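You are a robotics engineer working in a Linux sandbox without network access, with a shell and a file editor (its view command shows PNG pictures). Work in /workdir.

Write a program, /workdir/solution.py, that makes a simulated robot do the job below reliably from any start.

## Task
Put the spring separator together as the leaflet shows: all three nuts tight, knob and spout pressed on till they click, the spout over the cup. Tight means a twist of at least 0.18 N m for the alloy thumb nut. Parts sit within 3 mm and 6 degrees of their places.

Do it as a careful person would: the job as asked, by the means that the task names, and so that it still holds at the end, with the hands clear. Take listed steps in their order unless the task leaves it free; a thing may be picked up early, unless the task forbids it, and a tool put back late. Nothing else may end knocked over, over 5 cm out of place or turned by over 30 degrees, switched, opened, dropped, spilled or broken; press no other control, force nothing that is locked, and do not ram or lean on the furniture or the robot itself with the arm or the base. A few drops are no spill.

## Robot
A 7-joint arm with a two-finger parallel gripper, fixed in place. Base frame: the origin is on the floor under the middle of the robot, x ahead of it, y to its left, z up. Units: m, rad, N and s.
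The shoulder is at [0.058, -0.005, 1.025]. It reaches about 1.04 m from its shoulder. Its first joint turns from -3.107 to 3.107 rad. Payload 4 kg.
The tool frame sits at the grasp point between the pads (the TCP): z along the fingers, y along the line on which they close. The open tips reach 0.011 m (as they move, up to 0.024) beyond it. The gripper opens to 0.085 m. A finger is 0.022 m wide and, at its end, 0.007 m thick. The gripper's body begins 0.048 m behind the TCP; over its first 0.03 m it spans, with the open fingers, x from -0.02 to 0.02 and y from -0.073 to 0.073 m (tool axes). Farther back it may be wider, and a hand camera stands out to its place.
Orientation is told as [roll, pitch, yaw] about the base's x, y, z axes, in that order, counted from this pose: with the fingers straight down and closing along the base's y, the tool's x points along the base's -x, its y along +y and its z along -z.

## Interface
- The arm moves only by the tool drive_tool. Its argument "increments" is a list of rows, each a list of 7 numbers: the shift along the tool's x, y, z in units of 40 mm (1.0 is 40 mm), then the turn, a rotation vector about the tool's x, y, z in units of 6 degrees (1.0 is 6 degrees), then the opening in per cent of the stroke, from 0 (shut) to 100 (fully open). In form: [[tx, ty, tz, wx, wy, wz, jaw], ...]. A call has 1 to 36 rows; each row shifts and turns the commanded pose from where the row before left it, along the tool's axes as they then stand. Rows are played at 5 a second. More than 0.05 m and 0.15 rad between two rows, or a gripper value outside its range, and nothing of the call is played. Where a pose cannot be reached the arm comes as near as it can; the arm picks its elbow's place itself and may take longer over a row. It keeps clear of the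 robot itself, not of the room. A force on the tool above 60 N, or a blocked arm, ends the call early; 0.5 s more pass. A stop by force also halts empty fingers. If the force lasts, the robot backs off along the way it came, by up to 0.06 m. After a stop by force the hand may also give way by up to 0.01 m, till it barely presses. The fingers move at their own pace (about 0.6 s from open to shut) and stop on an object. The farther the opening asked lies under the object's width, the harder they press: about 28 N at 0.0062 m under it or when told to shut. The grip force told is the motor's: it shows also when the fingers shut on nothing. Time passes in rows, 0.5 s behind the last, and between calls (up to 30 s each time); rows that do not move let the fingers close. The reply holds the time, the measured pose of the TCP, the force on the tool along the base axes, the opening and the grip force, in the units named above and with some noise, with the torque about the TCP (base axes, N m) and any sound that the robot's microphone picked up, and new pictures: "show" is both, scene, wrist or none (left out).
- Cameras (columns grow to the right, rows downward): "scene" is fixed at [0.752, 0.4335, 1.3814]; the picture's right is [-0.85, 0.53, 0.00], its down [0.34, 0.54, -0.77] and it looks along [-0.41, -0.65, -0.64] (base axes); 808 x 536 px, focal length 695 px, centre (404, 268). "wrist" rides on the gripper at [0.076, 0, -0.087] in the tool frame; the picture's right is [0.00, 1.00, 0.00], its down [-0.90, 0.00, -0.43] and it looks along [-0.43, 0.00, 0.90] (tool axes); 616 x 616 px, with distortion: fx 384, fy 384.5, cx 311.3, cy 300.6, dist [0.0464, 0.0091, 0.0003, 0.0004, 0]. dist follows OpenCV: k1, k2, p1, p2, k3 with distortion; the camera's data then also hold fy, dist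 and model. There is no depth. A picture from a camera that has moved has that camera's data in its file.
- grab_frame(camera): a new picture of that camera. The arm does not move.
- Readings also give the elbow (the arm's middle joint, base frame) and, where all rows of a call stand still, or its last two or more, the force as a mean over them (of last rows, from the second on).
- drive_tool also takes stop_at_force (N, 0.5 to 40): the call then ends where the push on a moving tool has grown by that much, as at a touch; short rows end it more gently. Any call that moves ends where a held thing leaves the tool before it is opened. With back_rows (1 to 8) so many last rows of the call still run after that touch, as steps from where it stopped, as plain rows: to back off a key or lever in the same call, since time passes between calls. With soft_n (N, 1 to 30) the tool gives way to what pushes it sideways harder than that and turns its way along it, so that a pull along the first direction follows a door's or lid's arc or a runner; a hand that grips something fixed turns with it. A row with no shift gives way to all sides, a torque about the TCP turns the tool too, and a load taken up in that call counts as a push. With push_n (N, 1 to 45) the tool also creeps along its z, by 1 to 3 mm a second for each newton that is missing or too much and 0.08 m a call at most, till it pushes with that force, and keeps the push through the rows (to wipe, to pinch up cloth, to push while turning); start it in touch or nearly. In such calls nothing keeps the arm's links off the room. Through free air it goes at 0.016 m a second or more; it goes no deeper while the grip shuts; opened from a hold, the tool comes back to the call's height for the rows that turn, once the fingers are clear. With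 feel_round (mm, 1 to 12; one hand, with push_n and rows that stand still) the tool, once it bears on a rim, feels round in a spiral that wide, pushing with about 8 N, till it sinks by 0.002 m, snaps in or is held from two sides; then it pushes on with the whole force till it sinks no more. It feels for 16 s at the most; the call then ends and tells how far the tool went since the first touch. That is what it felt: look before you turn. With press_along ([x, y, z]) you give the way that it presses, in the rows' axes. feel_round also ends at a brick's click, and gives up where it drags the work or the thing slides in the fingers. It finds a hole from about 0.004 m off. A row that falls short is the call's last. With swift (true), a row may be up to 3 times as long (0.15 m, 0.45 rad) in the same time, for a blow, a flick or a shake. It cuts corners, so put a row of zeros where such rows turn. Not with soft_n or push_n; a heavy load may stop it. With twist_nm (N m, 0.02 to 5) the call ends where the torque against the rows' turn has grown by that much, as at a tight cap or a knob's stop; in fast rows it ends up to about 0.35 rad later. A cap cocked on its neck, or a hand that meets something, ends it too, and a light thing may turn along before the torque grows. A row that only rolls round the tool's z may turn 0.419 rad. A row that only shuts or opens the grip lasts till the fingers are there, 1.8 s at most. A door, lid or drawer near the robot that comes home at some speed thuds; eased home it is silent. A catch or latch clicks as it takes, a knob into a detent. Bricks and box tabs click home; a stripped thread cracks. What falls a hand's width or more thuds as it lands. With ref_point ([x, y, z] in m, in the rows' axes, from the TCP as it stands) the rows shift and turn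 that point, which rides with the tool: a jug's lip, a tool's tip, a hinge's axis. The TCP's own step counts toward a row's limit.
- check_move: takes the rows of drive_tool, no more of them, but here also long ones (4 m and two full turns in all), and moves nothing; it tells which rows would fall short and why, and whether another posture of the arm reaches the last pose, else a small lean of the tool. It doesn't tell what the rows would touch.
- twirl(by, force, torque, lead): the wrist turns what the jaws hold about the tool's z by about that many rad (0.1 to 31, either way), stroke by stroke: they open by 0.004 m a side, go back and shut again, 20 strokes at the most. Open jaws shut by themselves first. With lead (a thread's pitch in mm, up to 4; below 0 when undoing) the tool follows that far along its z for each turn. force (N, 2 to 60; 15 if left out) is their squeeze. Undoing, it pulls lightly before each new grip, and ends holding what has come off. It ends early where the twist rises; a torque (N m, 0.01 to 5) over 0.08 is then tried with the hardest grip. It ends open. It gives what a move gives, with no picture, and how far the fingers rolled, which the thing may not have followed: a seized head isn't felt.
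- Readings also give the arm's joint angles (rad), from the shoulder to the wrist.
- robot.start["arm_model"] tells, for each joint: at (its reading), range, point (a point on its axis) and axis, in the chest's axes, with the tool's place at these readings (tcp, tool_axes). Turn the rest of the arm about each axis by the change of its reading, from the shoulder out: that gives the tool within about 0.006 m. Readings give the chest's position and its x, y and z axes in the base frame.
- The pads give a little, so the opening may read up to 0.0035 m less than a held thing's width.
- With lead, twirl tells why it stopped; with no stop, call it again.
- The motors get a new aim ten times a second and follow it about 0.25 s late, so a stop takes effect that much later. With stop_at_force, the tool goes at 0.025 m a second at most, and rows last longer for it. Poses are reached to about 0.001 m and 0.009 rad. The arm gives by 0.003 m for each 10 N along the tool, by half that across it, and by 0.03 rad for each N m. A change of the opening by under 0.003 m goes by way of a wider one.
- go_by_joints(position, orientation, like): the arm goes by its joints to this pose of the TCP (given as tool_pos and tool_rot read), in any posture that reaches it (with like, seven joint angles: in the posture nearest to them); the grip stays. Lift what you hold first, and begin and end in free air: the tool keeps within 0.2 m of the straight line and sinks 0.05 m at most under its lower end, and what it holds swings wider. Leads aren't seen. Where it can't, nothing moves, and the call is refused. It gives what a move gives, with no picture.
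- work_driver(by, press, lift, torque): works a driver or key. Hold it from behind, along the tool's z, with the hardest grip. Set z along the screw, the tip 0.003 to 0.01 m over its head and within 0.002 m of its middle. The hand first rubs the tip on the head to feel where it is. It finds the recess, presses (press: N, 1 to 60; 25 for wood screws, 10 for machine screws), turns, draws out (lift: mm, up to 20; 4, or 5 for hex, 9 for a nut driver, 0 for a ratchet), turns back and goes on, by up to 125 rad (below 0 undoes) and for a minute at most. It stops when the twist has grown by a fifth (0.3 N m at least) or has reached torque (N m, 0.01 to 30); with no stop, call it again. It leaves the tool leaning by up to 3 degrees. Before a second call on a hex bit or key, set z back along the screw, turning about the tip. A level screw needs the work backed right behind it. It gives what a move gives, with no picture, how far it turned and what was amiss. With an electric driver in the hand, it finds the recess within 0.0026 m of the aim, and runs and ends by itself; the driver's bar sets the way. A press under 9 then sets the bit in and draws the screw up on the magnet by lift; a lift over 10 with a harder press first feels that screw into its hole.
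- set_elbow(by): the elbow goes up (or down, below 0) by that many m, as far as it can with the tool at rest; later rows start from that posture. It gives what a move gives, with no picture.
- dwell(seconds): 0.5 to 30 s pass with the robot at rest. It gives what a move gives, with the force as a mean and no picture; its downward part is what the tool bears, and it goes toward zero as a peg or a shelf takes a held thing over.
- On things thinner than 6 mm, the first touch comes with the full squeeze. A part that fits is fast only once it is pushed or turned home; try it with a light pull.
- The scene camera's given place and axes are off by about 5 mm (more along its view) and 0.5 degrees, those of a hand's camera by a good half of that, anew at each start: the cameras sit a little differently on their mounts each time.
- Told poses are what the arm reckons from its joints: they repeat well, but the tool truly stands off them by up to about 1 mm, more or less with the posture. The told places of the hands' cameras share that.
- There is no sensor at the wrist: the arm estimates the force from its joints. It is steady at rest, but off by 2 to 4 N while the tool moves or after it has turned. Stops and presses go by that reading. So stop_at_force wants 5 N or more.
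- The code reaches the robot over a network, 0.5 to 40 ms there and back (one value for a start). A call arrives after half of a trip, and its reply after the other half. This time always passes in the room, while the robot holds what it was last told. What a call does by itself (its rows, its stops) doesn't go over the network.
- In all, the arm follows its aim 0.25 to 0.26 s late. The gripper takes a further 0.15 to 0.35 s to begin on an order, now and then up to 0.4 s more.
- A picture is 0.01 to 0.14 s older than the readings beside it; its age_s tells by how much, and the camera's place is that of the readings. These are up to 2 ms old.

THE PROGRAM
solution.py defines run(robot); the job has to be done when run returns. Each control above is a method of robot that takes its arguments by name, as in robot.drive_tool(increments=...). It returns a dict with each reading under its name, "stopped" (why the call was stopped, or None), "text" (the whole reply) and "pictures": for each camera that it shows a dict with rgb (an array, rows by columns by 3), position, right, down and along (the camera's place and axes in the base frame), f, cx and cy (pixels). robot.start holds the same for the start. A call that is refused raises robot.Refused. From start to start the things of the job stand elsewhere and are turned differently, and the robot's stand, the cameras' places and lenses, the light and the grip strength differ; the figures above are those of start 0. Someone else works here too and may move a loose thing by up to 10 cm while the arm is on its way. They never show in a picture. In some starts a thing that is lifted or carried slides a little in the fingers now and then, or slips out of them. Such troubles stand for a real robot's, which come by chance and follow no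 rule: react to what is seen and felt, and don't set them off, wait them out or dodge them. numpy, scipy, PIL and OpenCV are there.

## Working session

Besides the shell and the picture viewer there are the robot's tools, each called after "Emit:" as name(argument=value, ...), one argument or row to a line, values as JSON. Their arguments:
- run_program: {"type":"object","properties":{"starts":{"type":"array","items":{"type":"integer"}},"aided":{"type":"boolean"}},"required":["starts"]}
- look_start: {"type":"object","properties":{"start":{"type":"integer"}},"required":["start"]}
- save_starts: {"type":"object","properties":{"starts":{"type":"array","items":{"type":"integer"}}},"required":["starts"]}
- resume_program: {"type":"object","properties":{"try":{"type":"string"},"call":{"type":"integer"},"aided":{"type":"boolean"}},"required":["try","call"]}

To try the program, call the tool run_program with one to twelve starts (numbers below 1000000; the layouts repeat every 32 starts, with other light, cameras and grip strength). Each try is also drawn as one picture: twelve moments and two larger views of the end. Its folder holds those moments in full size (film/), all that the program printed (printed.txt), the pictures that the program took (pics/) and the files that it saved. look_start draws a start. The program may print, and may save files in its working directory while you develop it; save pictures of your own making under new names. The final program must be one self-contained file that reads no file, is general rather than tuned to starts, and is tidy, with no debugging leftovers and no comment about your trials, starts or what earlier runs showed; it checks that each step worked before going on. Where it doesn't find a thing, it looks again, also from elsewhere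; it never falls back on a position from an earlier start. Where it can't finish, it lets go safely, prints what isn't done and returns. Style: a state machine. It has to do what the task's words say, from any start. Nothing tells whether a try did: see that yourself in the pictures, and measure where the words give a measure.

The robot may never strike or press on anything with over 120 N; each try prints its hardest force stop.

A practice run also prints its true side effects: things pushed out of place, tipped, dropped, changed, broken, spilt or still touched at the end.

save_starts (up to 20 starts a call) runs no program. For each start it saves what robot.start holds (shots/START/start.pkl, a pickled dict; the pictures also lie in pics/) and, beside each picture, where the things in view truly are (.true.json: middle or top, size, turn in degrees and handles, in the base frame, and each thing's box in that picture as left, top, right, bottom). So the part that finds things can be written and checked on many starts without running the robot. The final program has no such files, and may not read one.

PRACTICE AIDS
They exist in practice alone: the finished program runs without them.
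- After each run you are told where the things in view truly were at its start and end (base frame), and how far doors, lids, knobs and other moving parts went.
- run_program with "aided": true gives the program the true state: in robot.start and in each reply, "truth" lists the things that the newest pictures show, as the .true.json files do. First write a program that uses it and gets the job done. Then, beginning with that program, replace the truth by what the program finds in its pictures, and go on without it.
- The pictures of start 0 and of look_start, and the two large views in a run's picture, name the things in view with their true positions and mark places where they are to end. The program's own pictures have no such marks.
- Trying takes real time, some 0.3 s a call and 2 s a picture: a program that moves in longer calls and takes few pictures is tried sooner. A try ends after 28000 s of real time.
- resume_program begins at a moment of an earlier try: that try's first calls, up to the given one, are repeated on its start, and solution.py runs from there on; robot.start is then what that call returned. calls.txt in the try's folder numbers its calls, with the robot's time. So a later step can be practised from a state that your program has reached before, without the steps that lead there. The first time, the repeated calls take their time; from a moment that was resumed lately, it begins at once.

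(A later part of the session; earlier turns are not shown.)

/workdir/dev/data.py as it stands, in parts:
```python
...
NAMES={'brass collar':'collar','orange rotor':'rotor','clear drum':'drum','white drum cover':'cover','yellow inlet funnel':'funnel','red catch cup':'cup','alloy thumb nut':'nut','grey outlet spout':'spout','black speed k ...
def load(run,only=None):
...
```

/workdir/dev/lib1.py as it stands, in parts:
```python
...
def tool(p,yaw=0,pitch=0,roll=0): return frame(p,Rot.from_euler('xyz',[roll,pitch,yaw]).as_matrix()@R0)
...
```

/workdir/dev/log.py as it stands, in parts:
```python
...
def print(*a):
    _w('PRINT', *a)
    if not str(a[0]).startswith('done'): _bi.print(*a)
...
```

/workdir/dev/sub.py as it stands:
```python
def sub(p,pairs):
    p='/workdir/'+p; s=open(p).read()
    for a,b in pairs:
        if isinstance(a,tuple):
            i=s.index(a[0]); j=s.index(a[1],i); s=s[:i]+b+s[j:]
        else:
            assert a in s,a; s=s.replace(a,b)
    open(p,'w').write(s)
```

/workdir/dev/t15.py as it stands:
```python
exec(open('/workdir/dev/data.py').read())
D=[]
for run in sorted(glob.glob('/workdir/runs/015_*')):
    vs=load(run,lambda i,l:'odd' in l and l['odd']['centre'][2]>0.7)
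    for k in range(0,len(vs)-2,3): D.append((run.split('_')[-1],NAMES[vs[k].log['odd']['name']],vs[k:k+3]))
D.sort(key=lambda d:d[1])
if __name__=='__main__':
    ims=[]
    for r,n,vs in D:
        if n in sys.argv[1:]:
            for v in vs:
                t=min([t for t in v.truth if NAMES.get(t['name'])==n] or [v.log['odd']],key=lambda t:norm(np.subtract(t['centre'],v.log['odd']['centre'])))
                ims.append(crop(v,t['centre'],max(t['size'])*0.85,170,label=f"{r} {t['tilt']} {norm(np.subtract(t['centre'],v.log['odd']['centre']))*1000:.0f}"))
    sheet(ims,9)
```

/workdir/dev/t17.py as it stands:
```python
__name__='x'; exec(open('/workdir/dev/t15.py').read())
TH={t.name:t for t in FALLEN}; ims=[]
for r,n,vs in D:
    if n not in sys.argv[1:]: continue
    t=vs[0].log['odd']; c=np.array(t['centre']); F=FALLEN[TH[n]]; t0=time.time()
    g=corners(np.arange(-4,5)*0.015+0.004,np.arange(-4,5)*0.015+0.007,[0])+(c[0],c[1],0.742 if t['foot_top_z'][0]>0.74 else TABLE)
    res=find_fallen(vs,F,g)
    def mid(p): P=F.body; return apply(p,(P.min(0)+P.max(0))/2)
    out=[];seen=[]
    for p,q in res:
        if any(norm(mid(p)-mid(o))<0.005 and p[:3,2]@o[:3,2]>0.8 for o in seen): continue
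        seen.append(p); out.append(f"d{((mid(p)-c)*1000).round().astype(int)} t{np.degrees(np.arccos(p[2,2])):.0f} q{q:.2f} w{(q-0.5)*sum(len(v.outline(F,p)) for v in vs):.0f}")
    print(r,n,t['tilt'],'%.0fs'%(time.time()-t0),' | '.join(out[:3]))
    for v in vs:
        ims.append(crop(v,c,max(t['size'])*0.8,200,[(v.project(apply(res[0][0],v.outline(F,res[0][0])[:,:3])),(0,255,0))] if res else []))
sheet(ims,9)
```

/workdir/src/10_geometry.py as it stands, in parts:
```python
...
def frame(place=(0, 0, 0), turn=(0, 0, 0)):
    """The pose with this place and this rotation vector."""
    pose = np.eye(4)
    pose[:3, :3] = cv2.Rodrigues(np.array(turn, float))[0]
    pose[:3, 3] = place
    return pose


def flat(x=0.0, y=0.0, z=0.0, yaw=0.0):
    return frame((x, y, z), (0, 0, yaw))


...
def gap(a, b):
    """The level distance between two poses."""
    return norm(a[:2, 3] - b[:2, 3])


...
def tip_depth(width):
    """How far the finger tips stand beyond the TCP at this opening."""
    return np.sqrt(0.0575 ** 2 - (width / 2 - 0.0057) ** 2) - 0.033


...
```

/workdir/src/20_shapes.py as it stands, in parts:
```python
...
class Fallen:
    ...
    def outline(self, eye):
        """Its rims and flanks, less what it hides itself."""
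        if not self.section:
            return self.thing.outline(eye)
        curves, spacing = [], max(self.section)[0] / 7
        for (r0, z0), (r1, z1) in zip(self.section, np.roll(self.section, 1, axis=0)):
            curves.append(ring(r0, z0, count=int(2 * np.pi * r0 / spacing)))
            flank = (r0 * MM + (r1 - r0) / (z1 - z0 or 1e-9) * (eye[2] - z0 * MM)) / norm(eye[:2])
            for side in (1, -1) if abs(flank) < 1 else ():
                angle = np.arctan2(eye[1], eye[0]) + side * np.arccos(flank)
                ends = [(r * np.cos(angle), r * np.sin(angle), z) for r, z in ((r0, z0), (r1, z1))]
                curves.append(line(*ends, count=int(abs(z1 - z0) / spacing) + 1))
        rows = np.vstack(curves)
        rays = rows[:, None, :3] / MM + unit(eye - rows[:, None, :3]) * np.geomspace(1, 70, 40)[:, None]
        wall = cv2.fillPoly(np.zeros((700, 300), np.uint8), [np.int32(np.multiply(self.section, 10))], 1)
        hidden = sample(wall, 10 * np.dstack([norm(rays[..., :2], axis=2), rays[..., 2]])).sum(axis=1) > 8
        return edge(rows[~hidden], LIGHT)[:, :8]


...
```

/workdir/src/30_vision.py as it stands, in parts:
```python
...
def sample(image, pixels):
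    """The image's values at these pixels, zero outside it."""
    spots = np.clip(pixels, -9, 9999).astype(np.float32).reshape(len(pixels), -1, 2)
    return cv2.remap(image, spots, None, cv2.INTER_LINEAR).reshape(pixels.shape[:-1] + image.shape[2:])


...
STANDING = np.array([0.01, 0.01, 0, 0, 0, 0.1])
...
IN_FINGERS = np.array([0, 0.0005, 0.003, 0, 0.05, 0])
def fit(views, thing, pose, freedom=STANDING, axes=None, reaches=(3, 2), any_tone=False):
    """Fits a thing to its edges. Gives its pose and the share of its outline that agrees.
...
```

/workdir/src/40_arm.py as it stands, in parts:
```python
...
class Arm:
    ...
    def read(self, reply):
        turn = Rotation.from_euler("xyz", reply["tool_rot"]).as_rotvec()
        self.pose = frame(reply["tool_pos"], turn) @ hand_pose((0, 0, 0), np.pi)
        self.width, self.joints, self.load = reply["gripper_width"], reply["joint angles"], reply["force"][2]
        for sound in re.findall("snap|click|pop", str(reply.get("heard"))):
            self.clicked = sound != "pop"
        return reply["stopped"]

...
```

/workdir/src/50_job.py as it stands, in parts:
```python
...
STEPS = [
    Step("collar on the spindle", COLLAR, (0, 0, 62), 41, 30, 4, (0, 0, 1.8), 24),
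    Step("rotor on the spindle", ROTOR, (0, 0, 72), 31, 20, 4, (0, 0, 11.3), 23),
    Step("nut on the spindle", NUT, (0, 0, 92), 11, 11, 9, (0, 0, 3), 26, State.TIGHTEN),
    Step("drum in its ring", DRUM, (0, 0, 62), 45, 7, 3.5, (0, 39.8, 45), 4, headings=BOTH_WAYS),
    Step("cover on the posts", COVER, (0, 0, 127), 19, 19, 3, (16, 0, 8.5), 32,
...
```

View /workdir/dev/a.png

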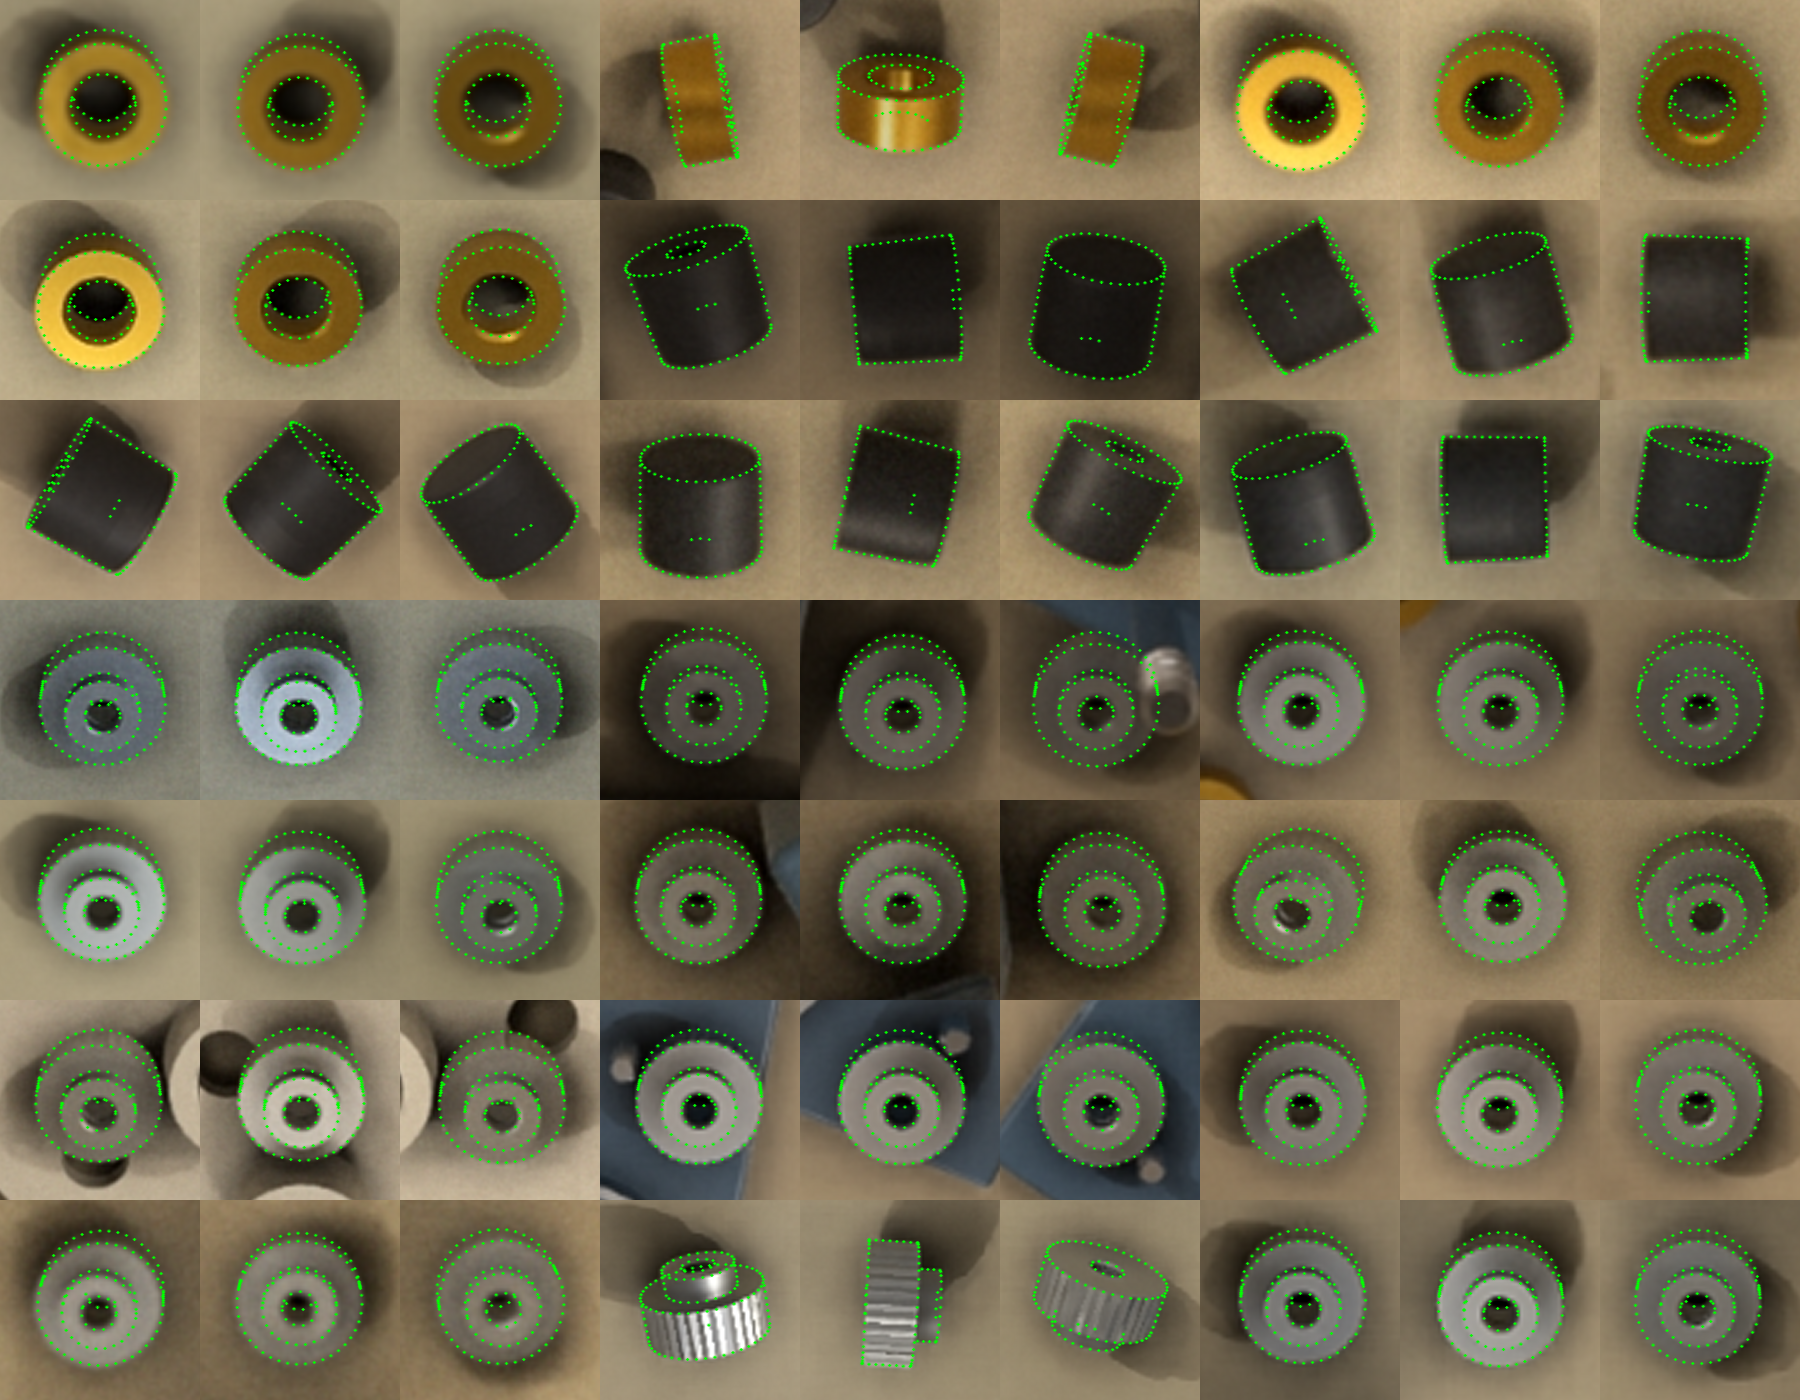

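```bash
cd /workdir; python - <<'E'
exec(open('dev/sub.py').read())
sub('src/20_shapes.py',[
("""        wall = cv2.fillPoly(np.zeros((700, 300), np.uint8), [np.int32(np.multiply(self.section, 10))], 1)
        hidden = sample(wall, 10 * np.dstack([norm(rays[..., :2], axis=2), rays[..., 2]])).sum(axis=1) > 8
""","""        wall = cv2.fillPoly(np.zeros((330, 150), np.uint8), [np.int32(np.multiply(self.section, 5))], 1)
        cells = 5 * np.dstack([np.hypot(rays[..., 0], rays[..., 1]), rays[..., 2]])
        hidden = sample(cv2.erode(wall, None), cells).any(axis=1)
"""),("np.geomspace(1, 70, 40)[:, None]","np.arange(1, 16 * spacing)[:, None]")])
E
timeout 280 python dev/t17.py collar knob nut | cut -c1-100;  timeout 290 python dev/t17.py cup funnel spout
```

```text
start15 collar 180 2s d[-1  0 -1] t2 q0.81 w101 | d[ 0 -1  5] t87 q0.43 w-22 | d[-1  0  2] t89 q0.40
start18 collar 90 2s d[0 0 0] t90 q0.85 w84 | d[0 0 0] t90 q0.76 w77 | d[-2  0 -5] t29 q0.37 w-40
start3 collar 180 2s d[0 0 0] t1 q0.88 w123 | d[0 0 3] t77 q0.42 w-18 | d[0 0 3] t104 q0.41 w-23
start5 collar 180 2s d[ 0  0 -1] t0 q0.88 w122 | d[0 0 7] t92 q0.41 w-25 | d[0 0 7] t89 q0.41 w-26
start10 knob 86 3s d[ 0 -1  0] t86 q0.91 w109 | d[ 0 -1  0] t91 q0.77 w72 | d[ 0 -2  0] t5 q0.52 w4
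start18 knob 88 3s d[-1  0 -1] t88 q0.89 w97 | d[-1  0  0] t93 q0.80 w80 | d[ 0  0 -2] t7 q0.58 w21
start22 knob 86 3s d[0 0 0] t86 q0.80 w80 | d[0 0 0] t94 q0.69 w54 | d[ 1 -1 -1] t13 q0.50 w0
start3 knob 86 2s d[ 0  1 -1] t87 q0.92 w107 | d[0 1 0] t92 q0.74 w66 | d[ 0 -1 -8] t178 q0.49 w-5
start5 knob 88 3s d[ 0  1 -2] t88 q0.90 w109 | d[-1  1 -1] t91 q0.83 w86 | d[ 0  1 -3] t7 q0.59 w25
start0 nut 180 4s d[0 0 1] t180 q0.84 w136 | d[ 0  0 -4] t1 q0.79 w77 | d[0 4 1] t100 q0.41 w-34
start10 nut 180 4s d[-1 -1  1] t180 q0.80 w122 | d[-1  0 -4] t1 q0.73 w62 | d[3 0 0] t83 q0.45 w-16
start10 nut 180 3s d[0 0 1] t180 q0.78 w112 | d[ 0  0 -4] t3 q0.75 w67 | d[4 0 0] t85 q0.48 w-5
start15 nut 180 3s d[0 0 0] t180 q0.82 w130 | d[ 0  0 -5] t0 q0.79 w77 | d[-3 -3 -1] t81 q0.41 w-26
start18 nut 180 2s d[0 0 1] t180 q0.86 w146 | d[ 0  0 -4] t2 q0.80 w81 | d[-4 -2  0] t93 q0.54 w12
start18 nut 180 3s d[ 0 -1  1] t180 q0.89 w155 | d[ 0  0 -4] t1 q0.77 w73 | d[ 0 -2  7] t85 q0.40 w-
start18 nut 180 14s d[0 0 0] t179 q0.85 w141 | d[ 0  0 -4] t2 q0.78 w74 | d[-5  0 -4] t93 q0.43 w-24
start22 nut 180 4s d[0 0 1] t180 q0.80 w123 | d[ 0  0 -4] t3 q0.76 w71 | d[-3 -3 -1] t87 q0.48 w-6
start22 nut 180 3s d[0 0 1] t179 q0.83 w132 | d[ 0  0 -4] t4 q0.77 w74 | d[ 1 -2  0] t81 q0.51 w3
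start3 nut 180 5s d[0 0 1] t179 q0.81 w124 | d[ 0  0 -4] t3 q0.76 w70 | d[ 1  4 -1] t90 q0.51 w5
start7 nut 90 3s d[-1 -1  0] t90 q0.87 w124 | d[-2  4  0] t90 q0.66 w53 | d[-1  1 -4] t24 q0.43 w-20
start7 nut 180 4s d[0 0 0] t179 q0.82 w130 | d[ 0 -1 -4] t5 q0.79 w78 | d[-1 -3  2] t92 q0.47 w-11
start10 cup 85 5s d[-2 -4 -1] t85 q0.88 w130 | d[ 1 -5  0] t96 q0.40 w-30 | d[-18   1  -2] t99 q0.23 w-69
start18 cup 85 5s d[ 0 -1  0] t85 q0.80 w98 | d[-2 -2  1] t94 q0.36 w-40 | d[-10 -10   3] t89 q0.28 w-52
start22 cup 85 5s d[ 0  0 -1] t85 q0.87 w104 | d[0 1 3] t98 q0.39 w-28 | d[ 1  0 -2] t89 q0.29 w-62
start3 cup 85 5s d[0 0 0] t85 q0.77 w67 | d[3 2 1] t93 q0.35 w-52 | d[-7 -4  6] t180 q0.27 w-70
start5 cup 85 5s d[ 0  0 -1] t85 q0.83 w112 | d[ 2 -1  0] t93 q0.37 w-39 | d[ 23 -13   6] t92 q0.20 w-73
start18 funnel 56 5s d[0 0 0] t56 q0.76 w119 | d[-16   1   3] t175 q0.28 w-83 | d[-1  5  5] t178 q0.25 w-92
start22 funnel 65 5s d[0 0 0] t65 q0.77 w129 | d[-15   0  17] t174 q0.25 w-96 | d[-6  5 10] t177 q0.23 w-108
start3 funnel 180 5s d[-1  0  0] t179 q0.73 w88 | d[15  1 -1] t68 q0.36 w-65 | d[12  4 -9] t69 q0.32 w-87
start10 spout 93 5s d[2 2 0] t92 q0.76 w97 | d[ 3  0 14] t6 q0.30 w-73 | d[-2  4 18] t4 q0.28 w-81
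start18 spout 93 5s d[-3 -1  0] t93 q0.72 w80 | d[5 2 1] t91 q0.44 w-21 | d[ 7 -7 -1] t94 q0.33 w-63
start22 spout 93 5s d[-2 -3  0] t93 q0.76 w96 | d[-11   5   1] t97 q0.32 w-68 | d[-5 -1 13] t11 q0.24 w-97
start3 spout 94 10s d[4 0 1] t94 q0.78 w103 | d[22 44 15] t5 q0.38 w-43 | d[ 2 37 10] t5 q0.37 w-47
start5 spout 9 7s d[ 1  1 -3] t10 q0.61 w42 | d[ 4 -2  1] t6 q0.32 w-66 | d[10 -2  1] t10 q0.27 w-85
```

View /workdir/dev/a.png

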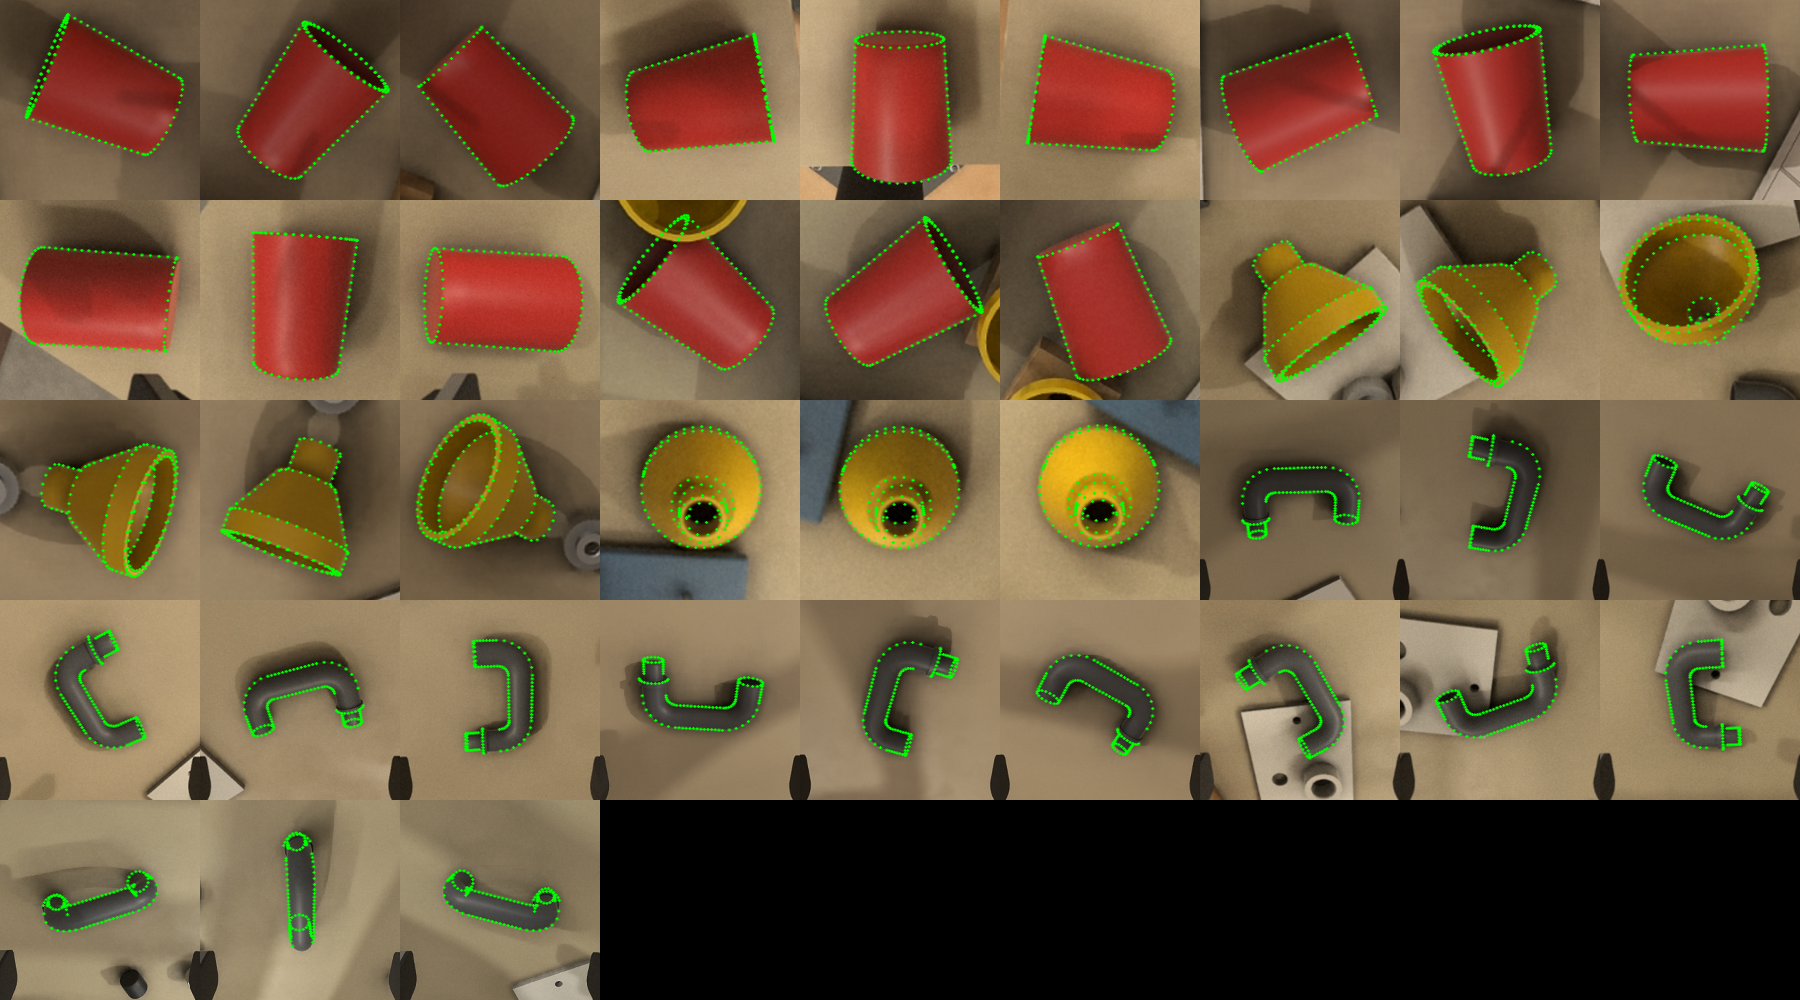

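```bash
cd /workdir; cat > dev/t18.py <<'E'
exec(open('/workdir/dev/data.py').read())
for run in sorted(glob.glob('/workdir/runs/01[234]_*')):
  for v in load(run,lambda i,l:l['tag']=='insert' and l['held'] is not None):
    l=v.log; S=[s for s in STEPS if s.fetched or '014' in run]; thing=S[l['step']].thing; tool=l['tool']; held=l['held']
    pinch = tool @ flat(z=tip_depth(l['width']) - 0.005)
    _, unmoved = fit([v], thing, tool @ held, IN_FINGERS / 10, pinch, (2, 2), any_tone=True)
    slides = [pinch @ frame((0, 0, z), (0, tilt, 0)) @ inv(pinch) for z in (0, 0.003, 0.006, 0.009) for tilt in (-0.2, -0.1, 0, 0.1, 0.2)]
    fits = [fit([v], thing, s @ tool @ held, IN_FINGERS, pinch, (5, 3, 2), any_tone=True) for s in slides]
    p,q=max(fits,key=lambda f:f[1]); ps,qs=fit([v],thing,l['seat'],STANDING/10,reaches=(4,2),any_tone=True)
    t=[t for t in v.truth if NAMES.get(t['name'])==thing.name and norm(t['centre'][:2]-l['seat'][:2,3])<0.05]
    print(run[-11:],v.i,thing.name,'over %.1f'%(((tool@held)[2,3]-l['seat'][2,3])*1e3),'unmoved %.2f best %.2f over %.1f  seat q %.2f gap %.1f'%(unmoved,q,(p[2,3]-l['seat'][2,3])*1e3,qs,gap(ps,l['seat'])*1e3),'true over',t and round((t[0]['foot_top_z'][0]-l['seat'][2,3])*1e3))
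E
timeout 500 python dev/t18.py 2>&1 | awk '{k=$1$3; if(c[k]++<2) print}'
```

```text
013_start12 37 nut over 13.5 unmoved 0.11 best 1.00 over 17.7  seat q 0.38 gap 0.9 true over 0
013_start12 38 nut over 17.8 unmoved 1.00 best 1.00 over 17.8  seat q 0.34 gap 0.8 true over 0
013_start13 28 cover over 4.9 unmoved 0.84 best 0.88 over 5.3  seat q 0.27 gap 0.2 true over 4
013_start13 33 nut over 11.5 unmoved 0.98 best 0.98 over 11.7  seat q 0.28 gap 0.6 true over 12
013_start13 38 nut over 13.3 unmoved 0.93 best 0.93 over 13.9  seat q 0.15 gap 1.1 true over 13
013_start26 41 cover over 4.0 unmoved 0.56 best 0.73 over 5.0  seat q 0.31 gap 0.3 true over 2
013_start26 53 nut over 19.9 unmoved 0.93 best 0.93 over 19.9  seat q 0.06 gap 0.3 true over 19
013_start26 54 nut over 14.1 unmoved 0.98 best 0.98 over 14.2  seat q 0.20 gap 1.1 true over 13
013_start30 36 nut over 20.5 unmoved 1.00 best 1.00 over 21.4  seat q 0.21 gap 1.4 true over 21
013_start30 37 nut over 19.8 unmoved 0.16 best 1.00 over 22.1  seat q 0.38 gap 0.6 true over 21
013_start33 28 cover over 4.6 unmoved 0.77 best 0.77 over 5.3  seat q 0.33 gap 0.4 true over 3
013_start33 37 nut over 15.2 unmoved 0.93 best 0.95 over 15.5  seat q 0.38 gap 1.0 true over 15
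013_start33 38 nut over 15.0 unmoved 0.91 best 0.93 over 15.1  seat q 0.21 gap 0.5 true over 15
013_start34 38 cover over 5.5 unmoved 0.81 best 0.82 over 5.7  seat q 0.27 gap 0.6 true over 4
013_start34 47 nut over 19.1 unmoved 1.00 best 1.00 over 19.3  seat q 0.19 gap 0.5 true over 19
013_start34 48 nut over 17.9 unmoved 0.98 best 0.98 over 17.9  seat q 0.18 gap 0.0 true over 18
013_start37 28 cover over 4.9 unmoved 0.79 best 0.79 over 5.5  seat q 0.20 gap 0.3 true over 5
013_start37 37 nut over 23.1 unmoved 0.96 best 0.96 over 23.8  seat q 0.27 gap 0.8 true over 23
013_start37 38 nut over 22.4 unmoved 0.58 best 1.00 over 24.5  seat q 0.33 gap 0.8 true over 23
013_start38 28 cover over 5.0 unmoved 0.52 best 0.60 over 6.2  seat q 0.27 gap 0.3 true over 4
013_start38 37 nut over 15.2 unmoved 1.00 best 1.00 over 15.2  seat q 0.27 gap 0.4 true over 15
013_start38 38 nut over 14.8 unmoved 1.00 best 1.00 over 14.9  seat q 0.27 gap 1.2 true over 15
013_start39 36 nut over 12.7 unmoved 0.95 best 0.98 over 13.2  seat q 0.34 gap 0.7 true over 12
013_start39 37 nut over 12.7 unmoved 0.93 best 0.93 over 13.5  seat q 0.44 gap 0.7 true over 13
013_start40 36 nut over 12.4 unmoved 0.96 best 0.96 over 12.5  seat q 0.45 gap 1.3 true over 12
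013_start40 37 nut over 12.4 unmoved 0.96 best 0.96 over 12.6  seat q 0.25 gap 1.1 true over 12
013_start42 39 nut over 15.2 unmoved 0.96 best 0.96 over 15.4  seat q 0.21 gap 0.7 true over 15
013_start42 40 nut over 15.0 unmoved 0.93 best 0.96 over 15.3  seat q 0.17 gap 0.8 true over 15
013_start44 42 nut over 17.1 unmoved 0.95 best 0.95 over 17.2  seat q 0.42 gap 0.6 true over 0
013_start44 43 nut over 15.7 unmoved 0.28 best 0.95 over 17.7  seat q 0.48 gap 0.7 true over 0
014_start26 20 nut over 9.4 unmoved 0.95 best 0.95 over 9.4  seat q 0.37 gap 1.0 true over 9
014_start26 25 drum over 3.8 unmoved 0.45 best 0.62 over 1.4  seat q 0.78 gap 1.2 true over 0
014_start26 26 drum over 4.0 unmoved 0.36 best 0.58 over 1.7  seat q 0.69 gap 1.3 true over 0
014_start34 43 cover over 5.5 unmoved 0.63 best 0.70 over 5.8  seat q 0.27 gap 0.3 true over 4
```

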